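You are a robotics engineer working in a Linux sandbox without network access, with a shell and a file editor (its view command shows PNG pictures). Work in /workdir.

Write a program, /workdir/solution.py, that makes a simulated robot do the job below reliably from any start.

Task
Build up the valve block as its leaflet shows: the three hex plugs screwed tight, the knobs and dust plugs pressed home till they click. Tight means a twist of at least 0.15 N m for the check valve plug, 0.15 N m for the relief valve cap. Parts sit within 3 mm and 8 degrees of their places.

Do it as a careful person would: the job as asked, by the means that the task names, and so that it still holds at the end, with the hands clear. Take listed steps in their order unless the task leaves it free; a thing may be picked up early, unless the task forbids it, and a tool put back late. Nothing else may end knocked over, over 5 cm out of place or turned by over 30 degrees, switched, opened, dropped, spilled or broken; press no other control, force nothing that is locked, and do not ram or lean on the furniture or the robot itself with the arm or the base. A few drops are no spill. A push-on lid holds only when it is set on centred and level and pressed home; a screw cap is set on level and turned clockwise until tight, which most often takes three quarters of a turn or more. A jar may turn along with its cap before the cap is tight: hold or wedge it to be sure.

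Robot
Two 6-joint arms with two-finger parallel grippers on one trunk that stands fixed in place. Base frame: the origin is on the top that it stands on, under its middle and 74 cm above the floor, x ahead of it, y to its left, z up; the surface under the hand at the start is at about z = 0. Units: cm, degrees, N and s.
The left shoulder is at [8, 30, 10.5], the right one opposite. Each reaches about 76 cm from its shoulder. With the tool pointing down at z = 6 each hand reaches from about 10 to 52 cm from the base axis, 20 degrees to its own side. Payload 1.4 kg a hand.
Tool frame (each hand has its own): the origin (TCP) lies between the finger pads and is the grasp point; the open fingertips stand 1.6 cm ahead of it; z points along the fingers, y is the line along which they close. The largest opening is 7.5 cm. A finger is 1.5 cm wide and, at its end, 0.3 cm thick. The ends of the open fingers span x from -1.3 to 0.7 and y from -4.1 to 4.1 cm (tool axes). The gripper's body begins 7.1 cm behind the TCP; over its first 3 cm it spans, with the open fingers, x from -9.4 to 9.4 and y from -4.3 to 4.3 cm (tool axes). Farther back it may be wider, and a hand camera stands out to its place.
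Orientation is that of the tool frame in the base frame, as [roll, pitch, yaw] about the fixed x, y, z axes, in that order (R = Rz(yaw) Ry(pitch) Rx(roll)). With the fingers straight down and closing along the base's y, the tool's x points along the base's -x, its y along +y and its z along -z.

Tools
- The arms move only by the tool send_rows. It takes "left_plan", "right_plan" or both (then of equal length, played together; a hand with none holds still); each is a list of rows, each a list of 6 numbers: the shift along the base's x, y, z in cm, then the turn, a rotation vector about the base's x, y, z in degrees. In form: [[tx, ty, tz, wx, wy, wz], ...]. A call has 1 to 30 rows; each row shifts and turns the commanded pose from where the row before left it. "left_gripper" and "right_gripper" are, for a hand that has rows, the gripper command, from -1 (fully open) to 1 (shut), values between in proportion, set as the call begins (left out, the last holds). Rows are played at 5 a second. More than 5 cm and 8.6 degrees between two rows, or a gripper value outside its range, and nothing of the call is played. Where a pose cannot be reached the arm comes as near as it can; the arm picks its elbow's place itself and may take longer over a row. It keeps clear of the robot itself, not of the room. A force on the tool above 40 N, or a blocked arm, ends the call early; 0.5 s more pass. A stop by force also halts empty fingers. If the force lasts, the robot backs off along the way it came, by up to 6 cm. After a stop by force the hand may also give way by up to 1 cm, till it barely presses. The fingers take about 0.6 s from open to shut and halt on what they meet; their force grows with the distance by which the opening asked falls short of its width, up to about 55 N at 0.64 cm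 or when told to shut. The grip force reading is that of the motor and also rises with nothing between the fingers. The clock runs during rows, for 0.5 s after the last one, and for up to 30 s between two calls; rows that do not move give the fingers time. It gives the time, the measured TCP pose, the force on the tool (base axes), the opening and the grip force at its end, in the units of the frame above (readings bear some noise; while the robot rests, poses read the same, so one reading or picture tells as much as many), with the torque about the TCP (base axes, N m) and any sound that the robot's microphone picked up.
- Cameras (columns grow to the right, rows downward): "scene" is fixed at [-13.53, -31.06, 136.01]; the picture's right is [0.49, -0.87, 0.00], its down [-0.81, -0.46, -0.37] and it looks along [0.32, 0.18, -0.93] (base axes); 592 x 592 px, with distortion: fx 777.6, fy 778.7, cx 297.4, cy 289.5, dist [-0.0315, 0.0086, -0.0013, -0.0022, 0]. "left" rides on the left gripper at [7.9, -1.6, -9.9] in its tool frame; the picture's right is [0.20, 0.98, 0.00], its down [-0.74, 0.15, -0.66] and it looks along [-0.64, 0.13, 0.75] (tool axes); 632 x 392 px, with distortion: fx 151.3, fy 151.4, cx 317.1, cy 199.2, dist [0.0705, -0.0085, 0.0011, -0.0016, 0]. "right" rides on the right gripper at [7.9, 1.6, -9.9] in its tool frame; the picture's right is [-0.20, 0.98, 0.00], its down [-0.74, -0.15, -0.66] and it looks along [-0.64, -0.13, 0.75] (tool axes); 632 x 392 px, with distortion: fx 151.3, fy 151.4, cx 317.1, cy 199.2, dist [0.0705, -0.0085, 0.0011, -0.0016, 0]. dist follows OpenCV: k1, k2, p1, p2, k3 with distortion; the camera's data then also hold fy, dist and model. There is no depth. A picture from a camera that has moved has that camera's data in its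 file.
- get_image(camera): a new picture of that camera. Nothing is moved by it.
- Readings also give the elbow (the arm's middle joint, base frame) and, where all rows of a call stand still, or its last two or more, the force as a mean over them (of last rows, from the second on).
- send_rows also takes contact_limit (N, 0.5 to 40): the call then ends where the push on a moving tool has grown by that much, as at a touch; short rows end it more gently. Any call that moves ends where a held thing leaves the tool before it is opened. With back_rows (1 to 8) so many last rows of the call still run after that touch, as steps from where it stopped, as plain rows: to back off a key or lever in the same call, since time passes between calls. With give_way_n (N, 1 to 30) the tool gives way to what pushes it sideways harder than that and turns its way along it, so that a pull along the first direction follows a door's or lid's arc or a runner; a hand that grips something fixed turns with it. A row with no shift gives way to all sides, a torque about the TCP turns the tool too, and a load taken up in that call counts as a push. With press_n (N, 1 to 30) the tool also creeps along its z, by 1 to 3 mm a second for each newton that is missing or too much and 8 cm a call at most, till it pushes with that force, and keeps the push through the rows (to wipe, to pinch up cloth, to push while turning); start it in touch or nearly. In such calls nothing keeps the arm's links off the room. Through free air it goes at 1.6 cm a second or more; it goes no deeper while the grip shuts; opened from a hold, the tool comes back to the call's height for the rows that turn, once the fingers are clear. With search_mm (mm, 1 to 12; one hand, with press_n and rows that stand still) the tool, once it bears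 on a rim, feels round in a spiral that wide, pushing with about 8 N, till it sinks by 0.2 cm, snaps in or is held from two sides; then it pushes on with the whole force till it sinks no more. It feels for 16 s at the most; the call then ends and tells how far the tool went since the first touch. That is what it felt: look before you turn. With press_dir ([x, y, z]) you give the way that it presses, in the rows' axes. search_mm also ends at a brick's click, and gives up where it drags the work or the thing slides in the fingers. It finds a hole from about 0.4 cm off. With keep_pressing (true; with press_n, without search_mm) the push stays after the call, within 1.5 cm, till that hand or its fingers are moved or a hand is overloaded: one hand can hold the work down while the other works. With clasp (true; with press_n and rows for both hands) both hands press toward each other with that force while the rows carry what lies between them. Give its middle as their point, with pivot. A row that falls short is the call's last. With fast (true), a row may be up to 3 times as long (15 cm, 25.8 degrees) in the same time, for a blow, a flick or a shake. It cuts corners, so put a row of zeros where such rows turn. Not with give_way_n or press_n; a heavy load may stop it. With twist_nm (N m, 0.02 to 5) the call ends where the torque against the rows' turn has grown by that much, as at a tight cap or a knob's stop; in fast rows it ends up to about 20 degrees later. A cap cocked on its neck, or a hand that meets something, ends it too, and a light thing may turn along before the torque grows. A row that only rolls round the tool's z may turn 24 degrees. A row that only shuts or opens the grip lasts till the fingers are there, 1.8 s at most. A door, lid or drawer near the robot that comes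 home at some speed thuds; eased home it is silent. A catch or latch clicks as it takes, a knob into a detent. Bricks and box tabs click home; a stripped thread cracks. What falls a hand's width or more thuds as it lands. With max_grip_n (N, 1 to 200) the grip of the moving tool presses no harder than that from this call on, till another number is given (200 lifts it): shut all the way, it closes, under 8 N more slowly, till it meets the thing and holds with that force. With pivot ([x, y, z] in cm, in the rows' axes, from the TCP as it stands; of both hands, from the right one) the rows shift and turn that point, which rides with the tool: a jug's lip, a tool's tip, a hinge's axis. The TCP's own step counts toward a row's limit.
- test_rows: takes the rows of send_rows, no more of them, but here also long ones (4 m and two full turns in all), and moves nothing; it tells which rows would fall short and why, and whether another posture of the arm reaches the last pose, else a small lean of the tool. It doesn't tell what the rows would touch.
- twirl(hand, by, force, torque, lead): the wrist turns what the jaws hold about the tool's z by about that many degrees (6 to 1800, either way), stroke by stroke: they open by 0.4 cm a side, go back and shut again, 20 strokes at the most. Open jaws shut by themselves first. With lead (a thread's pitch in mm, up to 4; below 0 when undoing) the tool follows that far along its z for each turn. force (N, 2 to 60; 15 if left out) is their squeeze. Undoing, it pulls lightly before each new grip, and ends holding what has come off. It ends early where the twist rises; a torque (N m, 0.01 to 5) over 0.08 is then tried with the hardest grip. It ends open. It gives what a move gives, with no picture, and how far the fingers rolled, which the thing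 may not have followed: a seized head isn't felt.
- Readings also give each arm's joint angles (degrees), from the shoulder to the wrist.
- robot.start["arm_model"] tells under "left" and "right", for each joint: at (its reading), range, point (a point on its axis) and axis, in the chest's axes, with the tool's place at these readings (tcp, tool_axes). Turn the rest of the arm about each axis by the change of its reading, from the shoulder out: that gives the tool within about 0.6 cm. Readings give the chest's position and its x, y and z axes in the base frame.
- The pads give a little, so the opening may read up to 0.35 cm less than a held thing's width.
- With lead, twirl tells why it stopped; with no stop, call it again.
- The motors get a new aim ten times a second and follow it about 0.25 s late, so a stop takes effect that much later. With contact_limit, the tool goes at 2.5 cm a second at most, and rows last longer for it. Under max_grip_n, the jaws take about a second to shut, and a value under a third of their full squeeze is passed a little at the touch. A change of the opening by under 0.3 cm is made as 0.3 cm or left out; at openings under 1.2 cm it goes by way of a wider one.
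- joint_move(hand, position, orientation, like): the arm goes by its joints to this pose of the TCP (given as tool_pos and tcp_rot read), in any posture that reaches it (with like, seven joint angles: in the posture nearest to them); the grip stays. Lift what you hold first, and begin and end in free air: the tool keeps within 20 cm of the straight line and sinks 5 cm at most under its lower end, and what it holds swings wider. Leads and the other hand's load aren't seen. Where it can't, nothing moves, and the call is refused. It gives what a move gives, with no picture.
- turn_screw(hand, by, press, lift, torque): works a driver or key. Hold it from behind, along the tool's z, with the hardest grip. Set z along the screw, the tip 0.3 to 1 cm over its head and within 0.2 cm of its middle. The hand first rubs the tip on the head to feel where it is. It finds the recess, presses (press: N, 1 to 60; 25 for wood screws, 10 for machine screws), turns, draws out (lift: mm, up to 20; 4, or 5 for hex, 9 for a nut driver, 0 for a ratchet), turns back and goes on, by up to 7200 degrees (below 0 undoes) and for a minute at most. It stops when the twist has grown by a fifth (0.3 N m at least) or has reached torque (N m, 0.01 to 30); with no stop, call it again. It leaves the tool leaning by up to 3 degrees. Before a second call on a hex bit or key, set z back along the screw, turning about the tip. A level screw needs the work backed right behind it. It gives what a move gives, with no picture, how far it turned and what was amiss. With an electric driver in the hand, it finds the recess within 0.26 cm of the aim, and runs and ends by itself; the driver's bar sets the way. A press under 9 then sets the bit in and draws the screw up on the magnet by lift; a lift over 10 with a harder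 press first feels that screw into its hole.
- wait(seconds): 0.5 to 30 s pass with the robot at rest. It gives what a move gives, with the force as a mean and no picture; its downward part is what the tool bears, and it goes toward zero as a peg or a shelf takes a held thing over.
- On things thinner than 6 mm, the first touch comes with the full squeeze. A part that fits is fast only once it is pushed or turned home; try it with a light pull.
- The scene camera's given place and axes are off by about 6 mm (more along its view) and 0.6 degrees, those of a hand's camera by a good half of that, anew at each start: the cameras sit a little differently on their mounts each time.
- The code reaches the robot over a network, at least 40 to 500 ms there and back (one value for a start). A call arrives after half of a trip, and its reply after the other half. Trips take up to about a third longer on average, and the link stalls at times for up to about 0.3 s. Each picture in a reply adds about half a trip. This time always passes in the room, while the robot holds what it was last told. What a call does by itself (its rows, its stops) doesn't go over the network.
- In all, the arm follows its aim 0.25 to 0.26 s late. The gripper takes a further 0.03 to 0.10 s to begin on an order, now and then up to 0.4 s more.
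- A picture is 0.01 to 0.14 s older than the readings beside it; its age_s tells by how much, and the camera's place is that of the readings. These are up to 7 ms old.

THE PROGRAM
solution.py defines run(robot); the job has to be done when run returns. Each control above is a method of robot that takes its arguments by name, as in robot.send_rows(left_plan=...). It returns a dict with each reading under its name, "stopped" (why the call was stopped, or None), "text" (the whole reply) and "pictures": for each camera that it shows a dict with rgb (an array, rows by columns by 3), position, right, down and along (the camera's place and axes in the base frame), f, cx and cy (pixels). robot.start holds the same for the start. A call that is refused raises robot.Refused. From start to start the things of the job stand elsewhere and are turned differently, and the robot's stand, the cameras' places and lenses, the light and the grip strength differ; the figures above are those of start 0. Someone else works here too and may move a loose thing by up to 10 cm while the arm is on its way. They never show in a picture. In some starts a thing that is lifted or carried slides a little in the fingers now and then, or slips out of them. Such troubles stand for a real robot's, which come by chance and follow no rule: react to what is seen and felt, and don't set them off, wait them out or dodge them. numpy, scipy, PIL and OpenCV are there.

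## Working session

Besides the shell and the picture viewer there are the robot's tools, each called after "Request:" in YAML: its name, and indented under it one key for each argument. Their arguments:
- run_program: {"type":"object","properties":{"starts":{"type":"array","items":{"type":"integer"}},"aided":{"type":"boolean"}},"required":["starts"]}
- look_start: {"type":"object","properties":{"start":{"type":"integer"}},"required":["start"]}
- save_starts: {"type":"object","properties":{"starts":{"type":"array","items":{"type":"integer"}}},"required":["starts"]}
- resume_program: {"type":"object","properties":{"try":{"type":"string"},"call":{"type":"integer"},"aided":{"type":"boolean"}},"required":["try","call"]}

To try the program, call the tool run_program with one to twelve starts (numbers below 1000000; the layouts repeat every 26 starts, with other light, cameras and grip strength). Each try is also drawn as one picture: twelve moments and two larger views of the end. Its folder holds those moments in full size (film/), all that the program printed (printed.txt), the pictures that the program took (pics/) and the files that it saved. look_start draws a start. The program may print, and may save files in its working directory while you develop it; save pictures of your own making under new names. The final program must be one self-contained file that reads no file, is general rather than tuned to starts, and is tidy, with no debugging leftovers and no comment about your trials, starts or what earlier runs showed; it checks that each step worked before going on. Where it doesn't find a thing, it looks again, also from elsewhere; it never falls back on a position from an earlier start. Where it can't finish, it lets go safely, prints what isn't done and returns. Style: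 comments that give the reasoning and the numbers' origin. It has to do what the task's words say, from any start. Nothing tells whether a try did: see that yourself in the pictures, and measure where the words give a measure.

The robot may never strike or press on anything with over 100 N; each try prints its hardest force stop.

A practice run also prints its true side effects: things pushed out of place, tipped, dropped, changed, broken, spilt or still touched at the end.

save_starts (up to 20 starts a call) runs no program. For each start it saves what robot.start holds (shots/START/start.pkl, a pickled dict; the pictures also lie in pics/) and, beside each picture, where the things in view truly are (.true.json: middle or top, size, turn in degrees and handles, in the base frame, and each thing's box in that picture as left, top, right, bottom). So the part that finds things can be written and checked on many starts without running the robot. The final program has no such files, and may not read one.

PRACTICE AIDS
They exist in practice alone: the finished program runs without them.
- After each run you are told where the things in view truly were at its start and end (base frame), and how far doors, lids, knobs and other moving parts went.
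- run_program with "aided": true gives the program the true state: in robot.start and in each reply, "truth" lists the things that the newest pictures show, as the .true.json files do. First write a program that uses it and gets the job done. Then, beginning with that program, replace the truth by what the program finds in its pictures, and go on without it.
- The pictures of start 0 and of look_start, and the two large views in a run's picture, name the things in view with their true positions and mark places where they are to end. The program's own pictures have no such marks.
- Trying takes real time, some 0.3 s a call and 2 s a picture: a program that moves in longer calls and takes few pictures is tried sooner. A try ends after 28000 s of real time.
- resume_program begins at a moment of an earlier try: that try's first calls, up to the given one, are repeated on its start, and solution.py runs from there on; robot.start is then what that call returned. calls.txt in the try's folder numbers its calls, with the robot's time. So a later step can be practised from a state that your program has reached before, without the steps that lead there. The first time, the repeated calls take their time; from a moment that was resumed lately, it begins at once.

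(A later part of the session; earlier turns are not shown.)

Request:
run_program:
  starts: [314,316,317,320,272,282,260,270]
  aided: true

```text
start 314: the program ran to its end; ended at 950 s after 415 calls; force stops 0; side effects: none; picture: runs/041_start314/film.png
truly, at the start (base frame, cm): steel ball middle [12.7, -1.1, 1.0], turned 154.0 degrees; check spring middle [34.9, 9.2, 1.0], turned 122.0 degrees; return spring middle [18.5, 34.5, 1.1], turned 127.0 degrees; valve spool middle [39.2, 21.5, 4.5], turned -89.0 degrees; steel ball middle [20.6, -20.4, 1.0], turned 38.0 degrees; check spring middle [40.4, -36.7, 2.8], turned -136.0 degrees; check valve o-ring middle [22.3, -37.6, 2.9], turned -90.0 degrees; return spring middle [34.4, 1.6, 1.1], turned 64.0 degrees; valve spool middle [39.7, -31.4, 4.5], turned -90.0 degrees; relief poppet middle [41.2, 6.7, 0.9], turned -168.0 degrees; relief spring middle [46.0, 23.4, 1.4], turned -88.0 degrees; relief valve o-ring middle [33.9, -37.6, 2.9], turned -90.0 degrees; check valve plug middle [12.4, 13.4, 1.4], turned -30.0 degrees; spool knob middle [35.1, 31.9, 1.3], turned -13.0 degrees; dust plug middle [16.8, 1.9, 1.2], turned -179.0 degrees; check valve plug middle [12.8, -16.3, 1.4], turned -39.0 degrees
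truly, at the end (base frame, cm): steel ball middle [12.7, -1.1, 1.0], turned 154.0 degrees; check spring middle [34.9, 9.2, 1.0], turned 122.0 degrees; check valve o-ring middle [21.8, 27.5, 2.9], turned -89.0 degrees; valve spool middle [28.7, -1.9, 6.7], turned -125.0 degrees; steel ball middle [20.6, -20.4, 1.0], turned 38.0 degrees; check spring middle [40.4, -36.7, 2.8], turned -136.0 degrees; check valve o-ring middle [22.3, -37.6, 2.9], turned -90.0 degrees; valve spool middle [28.7, -8.5, 6.7], turned -50.0 degrees; relief poppet middle [41.2, 6.7, 0.9], turned -168.0 degrees; relief spring middle [46.0, 23.4, 1.4], turned -88.0 degrees; relief valve o-ring middle [33.9, -37.6, 2.9], turned -90.0 degrees; check valve plug middle [12.4, 13.4, 1.4], turned -30.0 degrees; spool knob middle [28.7, -1.9, 10.7], turned 5.0 degrees; dust plug middle [16.8, 1.9, 1.2], turned -179.0 degrees; check valve plug middle [12.8, -16.3, 1.4], turned -39.0 degrees; spool knob middle [28.7, -8.5, 10.7], turned -116.0 degrees
ok return spring 75
ok return spring 61
ok valve spool 69
ok valve spool 72
ok spool knob 434
ok spool knob 84
calls 415 pics 91 cpu 85 MB 305

start 316: the program ran to its end; ended at 877 s after 475 calls; force stops 0; side effects: none; picture: runs/041_start316/film.png
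truly, at the start (base frame, cm): steel ball middle [17.2, -8.9, 1.0], turned -122.0 degrees; check spring middle [15.7, -20.7, 1.0], turned -62.0 degrees; check valve o-ring middle [22.3, 2.2, 2.9], turned -90.0 degrees; return spring middle [18.2, -33.6, 1.1], turned -79.0 degrees; valve spool middle [39.7, -4.0, 4.5], turned -90.0 degrees; steel ball middle [46.9, -61.9, 1.0], turned -157.0 degrees; check spring middle [15.4, -47.4, 1.0], turned -9.0 degrees; check valve o-ring middle [22.3, -62.6, 2.9], turned -90.0 degrees; return spring middle [18.1, -61.3, 1.1], turned -88.0 degrees; valve spool middle [39.7, -56.4, 4.5], turned -90.0 degrees; relief poppet middle [17.7, -4.4, 0.9], turned 70.0 degrees; relief spring middle [33.3, -16.4, 1.4], turned 11.0 degrees; relief valve o-ring middle [33.9, -62.6, 2.9], turned -90.0 degrees; check valve plug middle [48.2, -1.2, 1.4], turned 49.0 degrees; spool knob middle [44.6, 5.0, 1.4], turned -75.0 degrees; dust plug middle [16.5, -39.1, 1.2], turned 170.0 degrees
truly, at the end (base frame, cm): steel ball middle [17.2, -8.9, 1.0], turned -122.0 degrees; check spring middle [15.7, -20.7, 1.0], turned -62.0 degrees; check valve o-ring middle [22.3, 2.2, 2.9], turned -90.0 degrees; valve spool middle [28.7, -26.9, 6.7], turned -53.0 degrees; steel ball middle [46.9, -61.9, 1.0], turned -157.0 degrees; check spring middle [15.4, -47.4, 1.0], turned -9.0 degrees; check valve o-ring middle [22.3, -62.6, 2.9], turned -90.0 degrees; valve spool middle [28.7, -33.5, 6.7], turned -144.0 degrees; relief poppet middle [17.7, -4.4, 0.9], turned 70.0 degrees; relief spring middle [33.3, -16.4, 1.4], turned 11.0 degrees; relief valve o-ring middle [33.9, -62.6, 2.9], turned -90.0 degrees; check valve plug middle [48.2, -1.2,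 1.4], turned 49.0 degrees; spool knob middle [28.7, -26.9, 10.7], turned -67.0 degrees; dust plug middle [16.5, -39.1, 1.2], turned 170.0 degrees; check valve plug middle [41.3, -62.7, 3.2], turned 83.0 degrees; spool knob middle [28.7, -33.5, 10.7], turned -10.0 degrees
ok return spring 118
ok return spring 36
ok valve spool 51
ok valve spool 50
Setback with the spool knob: the spool knob does not go in.
ok spool knob 433
ok spool knob 65
calls 475 pics 92 cpu 89 MB 307

start 317: the program ran to its end; ended at 990 s after 392 calls; force stops 0; side effects: none; picture: runs/041_start317/film.png
truly, at the start (base frame, cm): steel ball middle [36.4, 8.6, 1.0], turned 161.0 degrees; check spring middle [16.4, 12.6, 1.0], turned -54.0 degrees; check valve o-ring middle [22.3, 32.2, 2.9], turned -90.0 degrees; return spring middle [33.0, 6.7, 1.1], turned -12.0 degrees; valve spool middle [39.7, 26.0, 4.5], turned -90.0 degrees; steel ball middle [17.9, -22.9, 1.0], turned 175.0 degrees; check spring middle [32.0, -38.3, 1.0], turned -39.0 degrees; check valve o-ring middle [22.3, -32.6, 2.9], turned -90.0 degrees; return spring middle [18.2, -12.3, 1.1], turned 66.0 degrees; valve spool middle [39.7, -26.4, 4.5], turned -90.0 degrees; relief poppet middle [40.1, 1.8, 0.9], turned 73.0 degrees; relief spring middle [43.6, 23.2, 1.4], turned -85.0 degrees; relief valve o-ring middle [33.9, -32.6, 2.9], turned -90.0 degrees; check valve plug middle [14.6, 33.5, 1.4], turned -161.0 degrees; spool knob middle [46.1, 6.9, 1.3], turned 83.0 degrees; dust plug middle [11.9, 10.0, 1.2], turned -127.0 degrees
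truly, at the end (base frame, cm): steel ball middle [36.4, 8.6, 1.0], turned 161.0 degrees; check spring middle [16.4, 12.6, 1.0], turned -54.0 degrees; check valve o-ring middle [22.3, 32.2, 2.9], turned -90.0 degrees; valve spool middle [28.7, 3.1, 6.7], turned -129.0 degrees; steel ball middle [17.9, -22.9, 1.0], turned 175.0 degrees; check spring middle [32.0, -38.3, 1.0], turned -39.0 degrees; check valve o-ring middle [22.3, -32.6, 2.9], turned -90.0 degrees; valve spool middle [28.7, -3.5, 6.7], turned 9.0 degrees; relief poppet middle [40.1, 1.8, 0.9], turned 73.0 degrees; relief spring middle [43.6, 23.2, 1.4], turned -85.0 degrees; relief valve o-ring middle [33.9, -32.6, 2.9], turned -90.0 degrees; check valve plug middle [14.6, 33.5, 1.4], turned -161.0 degrees; spool knob middle [28.7, -3.5, 10.7], turned 5.0 degrees; dust plug middle [11.9, 10.0, 1.2], turned -127.0 degrees; check valve plug middle [14.9, -4.2, 1.4], turned -164.0 degrees; spool knob middle [28.7, 3.1, 10.7], turned 43.0 degrees
ok return spring 103
ok return spring 57
ok valve spool 66
ok valve spool 60
ok spool knob 99
ok spool knob 440
calls 392 pics 93 cpu 104 MB 354

start 320: the program ran to its end; ended at 1350 s after 599 calls; force stops 0; side effects: vb knob1 is still touched; picture: runs/041_start320/film.png
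truly, at the start (base frame, cm): steel ball middle [36.7, -8.9, 1.0], turned -7.0 degrees; check spring middle [12.9, 18.6, 1.0], turned 158.0 degrees; check valve o-ring middle [22.3, 22.2, 2.9], turned -90.0 degrees; return spring middle [39.1, 20.7, 2.9], turned 142.0 degrees; valve spool middle [39.7, 16.0, 4.5], turned -90.0 degrees; steel ball middle [45.3, -38.6, 1.0], turned -113.0 degrees; check spring middle [41.3, -16.6, 1.0], turned -25.0 degrees; check valve o-ring middle [22.5, -41.7, 2.9], turned -91.0 degrees; valve spool middle [40.0, -35.6, 4.5], turned -91.0 degrees; relief poppet middle [22.1, 15.6, 2.7], turned -131.0 degrees; relief spring middle [35.5, 3.8, 1.0], turned -22.0 degrees; relief valve o-ring middle [34.1, -41.8, 2.9], turned -91.0 degrees; check valve plug middle [14.7, 9.6, 1.4], turned 68.0 degrees; spool knob middle [45.1, 16.2, 1.3], turned 83.0 degrees; dust plug middle [50.3, 18.8, 1.2], turned 36.0 degrees; check valve plug middle [17.9, -8.5, 1.4], turned -42.0 degrees
truly, at the end (base frame, cm): steel ball middle [36.7, -8.9, 1.0], turned -7.0 degrees; check spring middle [12.9, 18.6, 1.0], turned 158.0 degrees; check valve o-ring middle [22.3, 22.2, 2.9], turned -90.0 degrees; valve spool middle [28.7, -6.9, 6.7], turned -133.0 degrees; steel ball middle [45.3, -38.6, 1.0], turned -113.0 degrees; check spring middle [41.3, -16.6, 1.0], turned -25.0 degrees; check valve o-ring middle [22.5, -41.7, 2.9], turned -91.0 degrees; valve spool middle [28.7, -13.5, 6.7], turned -38.0 degrees; relief poppet middle [22.1, 15.6, 2.7], turned -131.0 degrees; relief spring middle [35.5, 3.8, 1.0], turned -22.0 degrees; relief valve o-ring middle [34.1, -41.8, 2.9], turned -91.0 degrees; check valve plug middle [14.7, 9.6, 1.4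], turned 68.0 degrees; spool knob middle [28.7, -6.9, 10.7], turned 33.0 degrees; dust plug middle [50.3, 18.8, 1.2], turned 36.0 degrees; check valve plug middle [17.9, -8.5, 1.4], turned -42.0 degrees; spool knob middle [27.9, -14.1, 12.5], turned 43.0 degrees
ok return spring 83
ok return spring 55
ok valve spool 80
ok valve spool 72
Setback with the spool knob: the spool knob did not click.
ok spool knob 684
Traceback (most recent call last):
  File "solution.py", line 3183, in run
    try: _main(r)
         ~~~~~^^^
  File "solution.py", line 3345, in _main
    elif 'MODE' in globals(): MODE(robot)
                              ~~~~^^^^^^^
  File "solution.py", line 3390, in MODE
    try: job.persist(seat); print('ok',seat.kind.name,round(_STATE['time']-t))
         ~~~~~~~~~~~^^^^^^
  File "solution.py", line 3104, in persist
    return self.fit(seat)
           ~~~~~~~~^^^^^^
  File "solution.py", line 3270, in g
    try: r=f(self,*a,**k)
           ~^^^^^^^^^^^^^
  File "solution.py", line 3065, in fit
    if not self.is_in(seat, None if seat.filled else self.place(seat)):
                                                     ~~~~~~~~~~^^^^^^
  File "solution.py", line 3014, in place
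    self.lower(arm, seat)
    ~~~~~~~~~~^^^^^^^^^^^
  File "solution.py", line 3270, in g
    try: r=f(self,*a,**k)
           ~^^^^^^^^^^^^^
  File "solution.py", line 2852, in lower
    arm.settle(pose(seat.rim + 0.25, hop), axes, 0.05, end, 0.2)
    ~~~~~~~~~~^^^^^^^^^^^^^^^^^^^^^^^^^^^^^^^^^^^^^^^^^^^^^^^^^^
  File "solution.py", line 577, in settle
    moved = self.follow([self.joints + step], rest=3)
  File "solution.py", line 3366, in _fol2
    if _STATE['time']>LIMIT+100: raise SystemError('dev time limit')
                                 ^^^^^^^^^^^^^^^^^^^^^^^^^^^^^^^^^^^
SystemError: dev time limit

calls 599 pics 103 cpu 95 MB 324

start 272: the program ran to its end; ended at 642 s after 334 calls; force stops 0; side effects: none; picture: runs/041_start272/film.png
truly, at the start (base frame, cm): steel ball middle [17.5, -10.1, 1.0], turned -26.0 degrees; check spring middle [17.3, 1.0, 1.0], turned 171.0 degrees; check valve o-ring middle [23.1, 22.2, 2.9], turned -93.0 degrees; return spring middle [39.9, 19.9, 2.9], turned -4.0 degrees; valve spool middle [40.2, 15.2, 4.5], turned -93.0 degrees; steel ball middle [36.6, -37.4, 2.8], turned 103.0 degrees; check spring middle [23.3, -25.2, 1.0], turned 158.0 degrees; return spring middle [15.7, -46.6, 1.1], turned -79.0 degrees; valve spool middle [40.4, -37.6, 4.5], turned -88.0 degrees; relief poppet middle [34.3, -17.0, 0.9], turned 23.0 degrees; relief spring middle [41.2, 1.0, 1.4], turned 110.0 degrees; relief valve o-ring middle [34.8, -44.0, 2.9], turned -88.0 degrees; check valve plug middle [41.9, 28.1, 1.7], turned -162.0 degrees; spool knob middle [14.3, 21.0, 1.3], turned 47.0 degrees; dust plug middle [39.3, -21.7, 1.2], turned 150.0 degrees; check valve plug middle [30.4, -37.5, 3.2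], turned 68.0 degrees
truly, at the end (base frame, cm): steel ball middle [17.5, -10.1, 1.0], turned -26.0 degrees; check spring middle [17.3, 1.0, 1.0], turned 171.0 degrees; check valve o-ring middle [23.1, 22.2, 2.9], turned -93.0 degrees; valve spool middle [28.7, -6.9, 6.7], turned -133.0 degrees; steel ball middle [36.6, -37.4, 2.8], turned 103.0 degrees; check spring middle [23.3, -25.2, 1.0], turned 158.0 degrees; check valve o-ring middle [23.2, -44.3, 2.9], turned -88.0 degrees; valve spool middle [28.7, -13.5, 6.7], turned 12.0 degrees; relief poppet middle [34.3, -17.0, 0.9], turned 23.0 degrees; relief spring middle [41.2, 1.0, 1.4], turned 110.0 degrees; relief valve o-ring middle [34.8, -44.0, 2.9], turned -88.0 degrees; check valve plug middle [41.9, 28.1, 1.7], turned -162.0 degrees; spool knob middle [28.7, -6.9, 10.7], turned -3.0 degrees; dust plug middle [42.4, -12.7, 1.2], turned 150.0 degrees; check valve plug middle [30.4, -37.5, 3.2], turned 68.0 degrees; spool knob middle [28.7, -13.5, 10.7], turned 60.0 degrees
ok return spring 77
ok return spring 44
ok valve spool 56
ok valve spool 53
ok spool knob 87
ok spool knob 195
calls 334 pics 73 cpu 58 MB 281

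start 282: the program ran to its end; ended at 787 s after 348 calls; force stops 0; side effects: none; picture: runs/041_start282/film.png
truly, at the start (base frame, cm): steel ball middle [17.4, -6.9, 1.0], turned -155.0 degrees; check spring middle [15.3, 16.3, 1.0], turned 89.0 degrees; check valve o-ring middle [22.2, 21.8, 2.9], turned -94.0 degrees; return spring middle [18.2, 27.6, 1.1], turned 156.0 degrees; valve spool middle [39.1, 14.2, 4.5], turned -94.0 degrees; steel ball middle [12.7, -41.0, 1.0], turned 1.0 degrees; check spring middle [18.2, -34.2, 1.0], turned -59.0 degrees; check valve o-ring middle [22.3, -42.6, 2.9], turned -90.0 degrees; return spring middle [14.4, -16.9, 1.1], turned -131.0 degrees; valve spool middle [39.7, -36.4, 4.5], turned -90.0 degrees; relief poppet middle [41.2, -12.5, 0.9], turned 8.0 degrees; relief spring middle [15.6, 9.7, 1.4], turned -111.0 degrees; relief valve o-ring middle [33.9, -42.6, 2.9], turned -90.0 degrees; check valve plug middle [33.4, 14.2, 3.2], turned 88.0 degrees; spool knob middle [33.0, 28.9, 1.3], turned 36.0 degrees; dust plug middle [12.3, -0.8, 1.2], turned 46.0 degrees
truly, at the end (base frame, cm): steel ball middle [17.4, -6.9, 1.0], turned -155.0 degrees; check spring middle [15.3, 16.3, 1.0], turned 89.0 degrees; check valve o-ring middle [22.2, 21.8, 2.9], turned -94.0 degrees; valve spool middle [28.7, -6.9, 6.7], turned -125.0 degrees; steel ball middle [12.7, -41.0, 1.0], turned 1.0 degrees; check spring middle [18.2, -34.2, 1.0], turned -59.0 degrees; check valve o-ring middle [22.3, -42.6, 2.9], turned -90.0 degrees; valve spool middle [28.7, -13.5, 6.7], turned -39.0 degrees; relief poppet middle [41.2, -12.5, 0.9], turned 8.0 degrees; relief spring middle [15.6, 9.7, 1.4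], turned -111.0 degrees; relief valve o-ring middle [33.9, -42.6, 2.9], turned -90.0 degrees; check valve plug middle [33.4, 14.2, 3.2], turned 88.0 degrees; spool knob middle [28.7, -6.9, 10.7], turned -52.0 degrees; dust plug middle [12.3, -0.8, 1.2], turned 46.0 degrees; check valve plug middle [18.1, -50.7, 1.4], turned -144.0 degrees; spool knob middle [28.7, -13.5, 10.7], turned -132.0 degrees
ok return spring 89
ok return spring 47
ok valve spool 66
ok valve spool 64
ok spool knob 277
ok spool knob 78
calls 348 pics 82 cpu 69 MB 356

start 260: the program ran to its end; ended at 1359 s after 464 calls; force stops 0; side effects: none; picture: runs/041_start260/film.png
truly, at the start (base frame, cm): steel ball middle [47.6, 26.6, 1.0], turned 126.0 degrees; check spring middle [39.7, 36.6, 1.0], turned -165.0 degrees; check valve o-ring middle [22.3, 32.2, 2.9], turned -90.0 degrees; return spring middle [32.5, 8.5, 1.1], turned 88.0 degrees; valve spool middle [39.7, 26.0, 4.5], turned -90.0 degrees; steel ball middle [33.1, -23.4, 2.8], turned 1.0 degrees; check spring middle [18.4, 4.3, 1.0], turned 58.0 degrees; return spring middle [32.0, -41.7, 1.1], turned 22.0 degrees; valve spool middle [39.7, -26.4, 4.5], turned -90.0 degrees; relief poppet middle [26.7, 19.3, 2.7], turned -86.0 degrees; relief spring middle [18.0, 34.5, 1.4], turned -23.0 degrees; relief valve o-ring middle [33.9, -32.6, 2.9], turned -90.0 degrees; check valve plug middle [20.4, 25.1, 3.2], turned -30.0 degrees; spool knob middle [37.7, 14.0, 1.3], turned -94.0 degrees; dust plug middle [30.5, 36.5, 1.2], turned -164.0 degrees; check valve plug middle [32.2, -13.5, 1.7], turned -151.0 degrees
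truly, at the end (base frame, cm): steel ball middle [47.6, 26.6, 1.0], turned 126.0 degrees; check spring middle [39.7, 36.6, 1.0], turned -165.0 degrees; check valve o-ring middle [22.3, 32.2, 2.9], turned -90.0 degrees; valve spool middle [28.7, 3.1, 4.5], turned -143.0 degrees; steel ball middle [33.1, -23.4, 2.8], turned 1.0 degrees; check spring middle [18.4, 4.3, 1.0], turned 58.0 degrees; check valve o-ring middle [22.3, -32.6, 2.9], turned -90.0 degrees; return spring middle [32.0, -41.7, 1.1], turned 22.0 degrees; valve spool middle [39.7, -26.4, 4.5], turned -90.0 degrees; relief poppet middle [26.7, 19.3, 2.7], turned -85.0 degrees; relief spring middle [18.0, 34.5, 1.4], turned -23.0 degrees; relief valve o-ring middle [33.9, -32.6, 2.9], turned -90.0 degrees; check valve plug middle [20.4, 25.1, 3.2], turned -30.0 degrees; spool knob middle [37.7, 14.0, 1.3], turned -94.0 degrees; dust plug middle [30.5, 36.5, 1.2], turned -164.0 degrees; check valve plug middle [32.2, -13.5, 1.7], turned -151.0 degrees
Setback with the valve spool: the valve spool has left the fingers.
Setback with the valve spool: something keeps the fingers from the valve spool.
Setback with the valve spool: something keeps the fingers from the valve spool.
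Setback with the valve spool: the valve spool is not in its seat.
Setback with the valve spool: the valve spool is not in its seat.
Setback with the valve spool: the valve spool is not in its seat.
ind.name,round(_STATE['time']-t))
         ~~~~~~~~~~~^^^^^^
  File "solution.py", line 3104, in persist
    return self.fit(seat)
           ~~~~~~~~^^^^^^
  File "solution.py", line 3270, in g
    try: r=f(self,*a,**k)
           ~^^^^^^^^^^^^^
  File "solution.py", line 3065, in fit
    if not self.is_in(seat, None if seat.filled else self.place(seat)):
           ~~~~~~~~~~^^^^^^^^^^^^^^^^^^^^^^^^^^^^^^^^^^^^^^^^^^^^^^^^^
  File "solution.py", line 3057, in is_in
    return self.stands(arm, seat)
           ~~~~~~~~~~~^^^^^^^^^^^
  File "solution.py", line 3270, in g
    try: r=f(self,*a,**k)
           ~^^^^^^^^^^^^^
  File "solution.py", line 3031, in stands
    arm, axes = self.over(point, HEADINGS[::3], 3.5)
                ~~~~~~~~~^^^^^^^^^^^^^^^^^^^^^^^^^^^
  File "solution.py", line 3270, in g
    try: r=f(self,*a,**k)
           ~^^^^^^^^^^^^^
  File "solution.py", line 2884, in over
    self.travel(arm, joints, opening)
    ~~~~~~~~~~~^^^^^^^^^^^^^^^^^^^^^^
  File "solution.py", line 3270, in g
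    try: r=f(self,*a,**k)
           ~^^^^^^^^^^^^^
  File "solution.py", line 2002, in travel
    if arm.follow(path[1:], speed=15 if arm.load else 25, rest=rest, opening=opening):
       ~~~~~~~~~~^^^^^^^^^^^^^^^^^^^^^^^^^^^^^^^^^^^^^^^^^^^^^^^^^^^^^^^^^^^^^^^^^^^^
  File "solution.py", line 3366, in _fol2
    if _STATE['time']>LIMIT+100: raise SystemError('dev time limit')
                                 ^^^^^^^^^^^^^^^^^^^^^^^^^^^^^^^^^^^
SystemError: dev time limit

calls 464 pics 159 cpu 362 MB 439

start 270: the program ran to its end; ended at 1350 s after 610 calls; force stops 0; side effects: vb spool1 is still touched; picture: runs/041_start270/film.png
truly, at the start (base frame, cm): steel ball middle [15.8, 22.0, 1.0], turned 160.0 degrees; check spring middle [21.9, 26.9, 1.0], turned -105.0 degrees; check valve o-ring middle [22.3, 22.2, 2.9], turned -90.0 degrees; return spring middle [16.6, -1.9, 1.1], turned 72.0 degrees; valve spool middle [39.7, 16.0, 4.5], turned -90.0 degrees; steel ball middle [17.9, -31.6, 1.0], turned 25.0 degrees; check spring middle [44.2, -44.5, 0.9], turned 86.0 degrees; return spring middle [30.4, -35.1, 2.9], turned -154.0 degrees; valve spool middle [40.0, -39.4, 4.5], turned -91.0 degrees; relief poppet middle [15.1, 4.2, 0.9], turned 35.0 degrees; relief spring middle [45.2, 24.0, 1.4], turned 42.0 degrees; relief valve o-ring middle [34.1, -45.5, 2.9], turned -91.0 degrees; check valve plug middle [29.0, 19.8, 3.2], turned -158.0 degrees; spool knob middle [39.9, 24.4, 3.1], turned -55.0 degrees; dust plug middle [15.6, 14.3, 1.2], turned 126.0 degrees; check valve plug middle [40.5, -22.7, 1.4], turned 61.0 degrees
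truly, at the end (base frame, cm): steel ball middle [15.8, 22.0, 1.0], turned 160.0 degrees; check spring middle [21.9, 26.9, 1.0], turned -105.0 degrees; check valve o-ring middle [22.3, 22.2, 2.9], turned -90.0 degrees; return spring middle [16.6, -1.9, 1.1], turned 72.0 degrees; valve spool middle [28.7, -6.9, 4.5], turned -4.0 degrees; steel ball middle [17.9, -31.6, 1.0], turned 25.0 degrees; check spring middle [44.2, -44.5, 0.9], turned 86.0 degrees; check valve o-ring middle [22.5, -45.3, 2.9], turned -91.0 degrees; return spring middle [30.4, -35.1, 2.9], turned -154.0 degrees; valve spool middle [29.1, -6.9, 10.1], turned 157.0 degrees; relief poppet middle [15.1, 4.2, 0.9], turned 35.0 degrees; relief spring middle [45.2, 24.0, 1.4], turned 42.0 degrees; relief valve o-ring middle [34.1, -45.5, 2.9], turned -91.0 degrees; check valve plug middle [29.0, 19.8, 3.2], turned -158.0 degrees; spool knob middle [39.9, 24.4, 3.1], turned -55.0 degrees; dust plug middle [15.6, 14.3, 1.2], turned 126.0 degrees
Setback with the valve spool: the valve spool has left the fingers.
Setback with the valve spool: the valve spool is not in its seat.
Setback with the valve spool: the valve spool does not go in.
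Setback with the valve spool: the valve spool does not go in.
Traceback (most recent call last):
  File "solution.py", line 3183, in run
    try: _main(r)
         ~~~~~^^^
  File "solution.py", line 3345, in _main
    elif 'MODE' in globals(): MODE(robot)
                              ~~~~^^^^^^^
  File "solution.py", line 3390, in MODE
    try: job.persist(seat); print('ok',seat.kind.name,round(_STATE['time']-t))
         ~~~~~~~~~~~^^^^^^
  File "solution.py", line 3104, in persist
    return self.fit(seat)
           ~~~~~~~~^^^^^^
  File "solution.py", line 3270, in g
    try: r=f(self,*a,**k)
           ~^^^^^^^^^^^^^
  File "solution.py", line 3065, in fit
    if not self.is_in(seat, None if seat.filled else self.place(seat)):
                                                     ~~~~~~~~~~^^^^^^
  File "solution.py", line 3014, in place
    self.lower(arm, seat)
    ~~~~~~~~~~^^^^^^^^^^^
  File "solution.py", line 3270, in g
    try: r=f(self,*a,**k)
           ~^^^^^^^^^^^^^
  File "solution.py", line 2857, in lower
    arm.slide(pose(depth - lag + 0.1, hop), axes, speed=2.5, rest=3, free=False)
    ~~~~~~~~~^^^^^^^^^^^^^^^^^^^^^^^^^^^^^^^^^^^^^^^^^^^^^^^^^^^^^^^^^^^^^^^^^^^
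  File "solution.py", line 519, in slide
    return self.follow(path, **options)
           ~~~~~~~~~~~^^^^^^^^^^^^^^^^^
  File "solution.py", line 3366, in _fol2
    if _STATE['time']>LIMIT+100: raise SystemError('dev time limit')
                                 ^^^^^^^^^^^^^^^^^^^^^^^^^^^^^^^^^^^
SystemError: dev time limit

calls 610 pics 124 cpu 246 MB 405
```

```bash
cd /workdir; ls; cd dev; python sum.py 41 2>&1 | cut -c1-220 | head -120
```

```text
build.sh
dev
pics
res.sh
runs
shots
solution.py
src
src_pre039
src_v1
start0
tools_truth.py
v
== 260 (L0) SystemError: dev time limit |  | calls 464 pics 159 cpu 362 MB 439
  [0 p0]  NOTE layout 0
  [81 p30] [spool +3.3] NOTE inject travel valve spool [29.42 3.18 12.46]
  [84 p30] [spool +3.3] !! travel Dropped the valve spool has left the fingers
  [86 p30] [spool +3.3] SEARCH valve spool [30.19 3.26 13.25]
  [99 p35] [spool +3.3] recheck <valve spool [25.74 4.45 7.28] t90 g3.1 m0.24> | truth-belief [ 0.16 -1.65 -0.08] tilt 90
  [119 p38] [spool +3.3] set_down
  [126 p40] [spool +3.3] !! take Trouble something keeps the fingers from the valve spool
  [137 p42] [spool +3.3] !! take Trouble something keeps the fingers from the valve spool
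  [197 p60] [spool +3.3] set_down
  [229 p63] [spool +3.3] hops -0.23 -0.33 -1.07 -1.92 -3.01
  [234 p63] [spool +3.3] !! fit Trouble the valve spool is not in its seat
  [236 p63] [spool +3.3] SEARCH valve spool [28.78 3.08 14.49]
  [314 p95] [spool +3.3] !! fit Trouble the valve spool is not in its seat
  [316 p95] [spool +3.3] SEARCH valve spool [28.99 3.1 13.42]
  ... 3 more
== 270 (L10) SystemError: dev time limit |  | calls 610 pics 124 cpu 246 MB 405
  [0 p0]  NOTE layout 10
  [78 p30] [spool +3.3] NOTE inject travel valve spool [36.76 5.32 9.67]
  [81 p30] [spool +3.3] !! travel Dropped the valve spool has left the fingers
  [83 p30] [spool +3.3] SEARCH valve spool [37.39 4.84 10.59]
  [87 p32] [spool +3.3] recheck <valve spool [31.74 9.89 2.58] t90 g2.6 m0.31> | truth-belief [ 0.66 -0.49 0.02] tilt 90
  [117 p34] [spool +3.3] hops -0.91 -1.66 -2.34 -2.97
  [122 p34] [spool +3.3] !! fit Trouble the valve spool is not in its seat
  [124 p34] [spool +3.3] SEARCH valve spool [29.88 -6.72 14.53]
  [137 p39] [spool +3.3] recheck <valve spool [ 22.69 -12.99 7.28] t90 g1.7 m0.31> | truth-belief [ 6.01 6.09 -2.78] tilt 0 DOUBT
  [143 p41] [spool +3.3] recheck gone truth-belief [ 6.01 6.09 -2.78] tilt 0
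  [143 p41] [spool +3.3] SEARCH valve spool [ 22.69 -12.99 7.28]
  [179 p56] [spool +3.3] !! plan_grip Trouble there is no way to take the valve spool
  [188 p59] [spool +3.3] recheck gone truth-belief [-3.48 7.24 3.72] tilt 0
  [188 p59] [spool +3.3] SEARCH valve spool [ 32.18 -14.14 0.78]
  ... 7 more
== 272 (L12) ok spool knob 87 | ok spool knob 195 | calls 334 pics 73 cpu 58 MB 281
  [0 p0]  NOTE layout 12
  [148 p42] [spool +3.3] hops -1.04 -2.11 -3.19
  [177 p45] [spool -3.3] hops -1.09 -2.05 -3.12
  [260 p58] [spool knob -3.3] set_down
  [290 p65] [spool knob -3.3] set_down
== 282 (L22) ok spool knob 277 | ok spool knob 78 | calls 348 pics 82 cpu 69 MB 356
  [0 p0]  NOTE layout 22
  [154 p43] [spool +3.3] hops -1.14 -2.12 -3.1
  [185 p46] [spool -3.3] hops -0.9 -2.28 -3.09
  [218 p51] [spool knob +3.3] set_down
  [246 p59] [spool knob +3.3] set_down
  [272 p66] [spool knob +3.3] set_down
== 314 (L2) ok spool knob 434 | ok spool knob 84 | calls 415 pics 91 cpu 85 MB 305
  [0 p0]  NOTE layout 2
  [154 p42] [spool +3.3] hops -1.25 -2.3 -3.21
  [191 p45] [spool -3.3] hops -1.01 -2.05 -3.11
  [199 p46] [spool knob +3.3] recheck <spool knob [35.06 31.67 1.43] t78 g3.1 m0.71> | truth-belief [ 0.04 0.23 -0.13] tilt 0
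  [201 p47] [spool knob +3.3] recheck <spool knob [35. 31.51 1.38] t94 g2.4 m0.62> | truth-belief [ 0.1 0.39 -0.08] tilt 0
  [203 p48] [spool knob +3.3] recheck <spool knob [35.11 31.46 1.43] t77 g2.1 m0.64> | truth-belief [-0.01 0.44 -0.13] tilt 0
  [205 p49] [spool knob +3.3] recheck <spool knob [35. 31.73 1.43] t77 g2.7 m0.80> | truth-belief [ 0.1 0.17 -0.13] tilt 0 DOUBT
  [211 p52] [spool knob +3.3] recheck <spool knob [34.76 31.77 1.44] t74 g2.8 m0.61> | truth-belief [ 0.34 0.13 -0.14] tilt 0
  [214 p53] [spool knob +3.3] recheck <spool knob [34.99 31.56 1.44] t73 g2.6 m0.61> | truth-belief [ 0.11 0.34 -0.14] tilt 0
  [237 p56] [spool knob +3.3] set_down
  [239 p57] [spool knob +3.3] recheck <spool knob [29.01 4.41 7.6 ] t35 g4.1 m0.80> | truth-belief [-0.31 -0.11 -0. ] tilt 94 DOUBT
  [248 p60] [spool knob +3.3] recheck <spool knob [29.02 4.41 7.6 ] t35 g3.1 m0.60> | truth-belief [-0.32 -0.11 -0. ] tilt 94 DOUBT
  [252 p61] [spool knob +3.3] recheck <spool knob [28.98 4.37 7.6 ] t35 g4.1 m0.81> | truth-belief [-0.28 -0.07 -0. ] tilt 94 DOUBT
  [270 p63] [spool knob +3.3] set_down
  ... 6 more
== 316 (L4) ok spool knob 433 | ok spool knob 65 | calls 475 pics 92 cpu 89 MB 307
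  [0 p0]  NOTE layout 4
  [108 p31] [return spring +3.3] set_down
  [181 p44] [spool +3.3] hops -1.11 -2.29 -3.36
  [210 p47] [spool -3.3] hops -1.05 -2.24 -3.25
  [217 p48] [spool knob +3.3] recheck <spool knob [45.19 4.95 1.25] t0 g3.2 m0.64> | truth-belief [-0.59 0.05 0.15] tilt 52 DOUBT
  [226 p51] [spool knob +3.3] recheck <spool knob [45.19 4.95 1.25] t0 g3.4 m0.64> | truth-belief [-0.59 0.05 0.15] tilt 52 DOUBT
  [229 p52] [spool knob +3.3] recheck <spool knob [45.11 4.99 1.25] t0 g3.4 m0.64> | truth-belief [-0.51 0.01 0.15] tilt 52 DOUBT
  [250 p55] [spool knob +3.3] hover w 2.78 truth-belief(tool) [ 0.54 0.01 -0.32] tilt 52
  [306 p55] [spool knob +3.3] !! lower Trouble the spool knob does not go in hops 3.95 3.98 3.95 3.96 3.97 3.96 3.94 3.96 3.94 3.93 3.91 3.93 3.61
  [318 p56] [spool knob +3.3] set_down
  [320 p57] [spool knob +3.3] recheck <spool knob [ 28.86 -39.38 7.43] t110 g2.0 m0.41> | truth-belief [-0.16 -0.22 0.07] tilt 82 DOUBT
  [327 p60] [spool knob +3.3] recheck <spool knob [ 28.88 -39.37 7.43] t110 g1.6 m0.35> | truth-belief [-0.18 -0.23 0.07] tilt 82 DOUBT
  [329 p61] [spool knob +3.3] recheck <spool knob [ 28.88 -39.37 7.43] t110 g1.9 m0.38> | truth-belief [-0.18 -0.23 0.07] tilt 82 DOUBT
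  [347 p64] [spool knob +3.3] set_down
  ... 4 more
== 317 (L5) ok spool knob 99 | ok spool knob 440 | calls 392 pics 93 cpu 104 MB 354
  [0 p0]  NOTE layout 5
  [152 p43] [spool +3.3] hops -1.25 -2.18 -3.42
  [180 p46] [spool -3.3] hops -1.12 -2.22 -3.5
  [224 p54] [spool knob -3.3] SEARCH spool knob None
  [266 p73] [spool knob -3.3] recheck <spool knob [46.31 7.01 1.24] t171 g2.8 m0.66> | truth-belief [-0.21 -0.11 0.06] tilt 180
  [273 p75] [spool knob -3.3] recheck <spool knob [46.24 7.34 1.24] t170 g3.1 m0.59> | truth-belief [-0.14 -0.44 0.06] tilt 180
  [306 p78] [spool knob -3.3] set_down
  [309 p79] [spool knob -3.3] recheck <spool knob [28.92 -9.57 7.46] t96 g2.5 m0.49> | truth-belief [-0.22 -0.13 0.04] tilt 87 DOUBT
  [335 p85] [spool knob -3.3] set_down
== 320 (L8) SystemError: dev time limit |  | calls 599 pics 103 cpu 95 MB 324
  [0 p0]  NOTE layout 8
  [153 p40] [spool +3.3] hops -0.13 -0.96 -2.27 -3.2
  [187 p43] [spool -3.3] hops -1.13 -2.37 -3.29
  [195 p44] [spool knob +3.3] recheck <spool knob [44.81 16.13 1.38] t96 g3.2 m0.61> | truth-belief [ 0.29 0.07 -0.08] tilt 0
  [197 p45] [spool knob +3.3] recheck <spool knob [44.85 16.31 1.37] t100 g3.7 m0.70> | truth-belief [ 0.25 -0.11 -0.07] tilt 0
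  [223 p48] [spool knob +3.3] set_down
  [226 p49] [spool knob +3.3] recheck <spool knob [28.91 -0.62 7.54] t65 g4.0 m0.79> | truth-belief [-0.21 -0.08 -0.04] tilt 41 DOUBT
  [233 p52] [spool knob +3.3] recheck <spool knob [28.9 -0.64 7.54] t65 g2.3 m0.51> | truth-belief [-0.2 -0.06 -0.04] tilt 41 DOUBT
  [236 p53] [spool knob +3.3] recheck <spool knob [28.9 -0.64 7.54] t65 g4.0 m0.79> | truth-belief [-0.2 -0.06 -0.04] tilt 41 DOUBT
  [249 p55] [spool knob +3.3] set_down
  [251 p56] [spool knob +3.3] recheck <spool knob [ 22.86 -50.88 1.25] t0 g3.3 m0.63> | truth-belief [ 0.04 -0.02 0.05] tilt 77 DOUBT
  [257 p59] [spool knob +3.3] recheck <spool knob [ 22.88 -50.88 1.25] t0 g3.2 m0.62> | truth-belief [ 0.02 -0.02 0.05] tilt 77 DOUBT
  [259 p60] [spool knob +3.3] recheck <spool knob [ 23.02 -50.8 1.25] t0 g3.3 m0.63> | truth-belief [-0.12 -0.1 0.05] tilt 77 DOUBT
  [275 p63] [spool knob +3.3] hover w 2.65 truth-belief(tool) [ 0.44 0.16 -0.21] tilt 78
  ... 19 more
```

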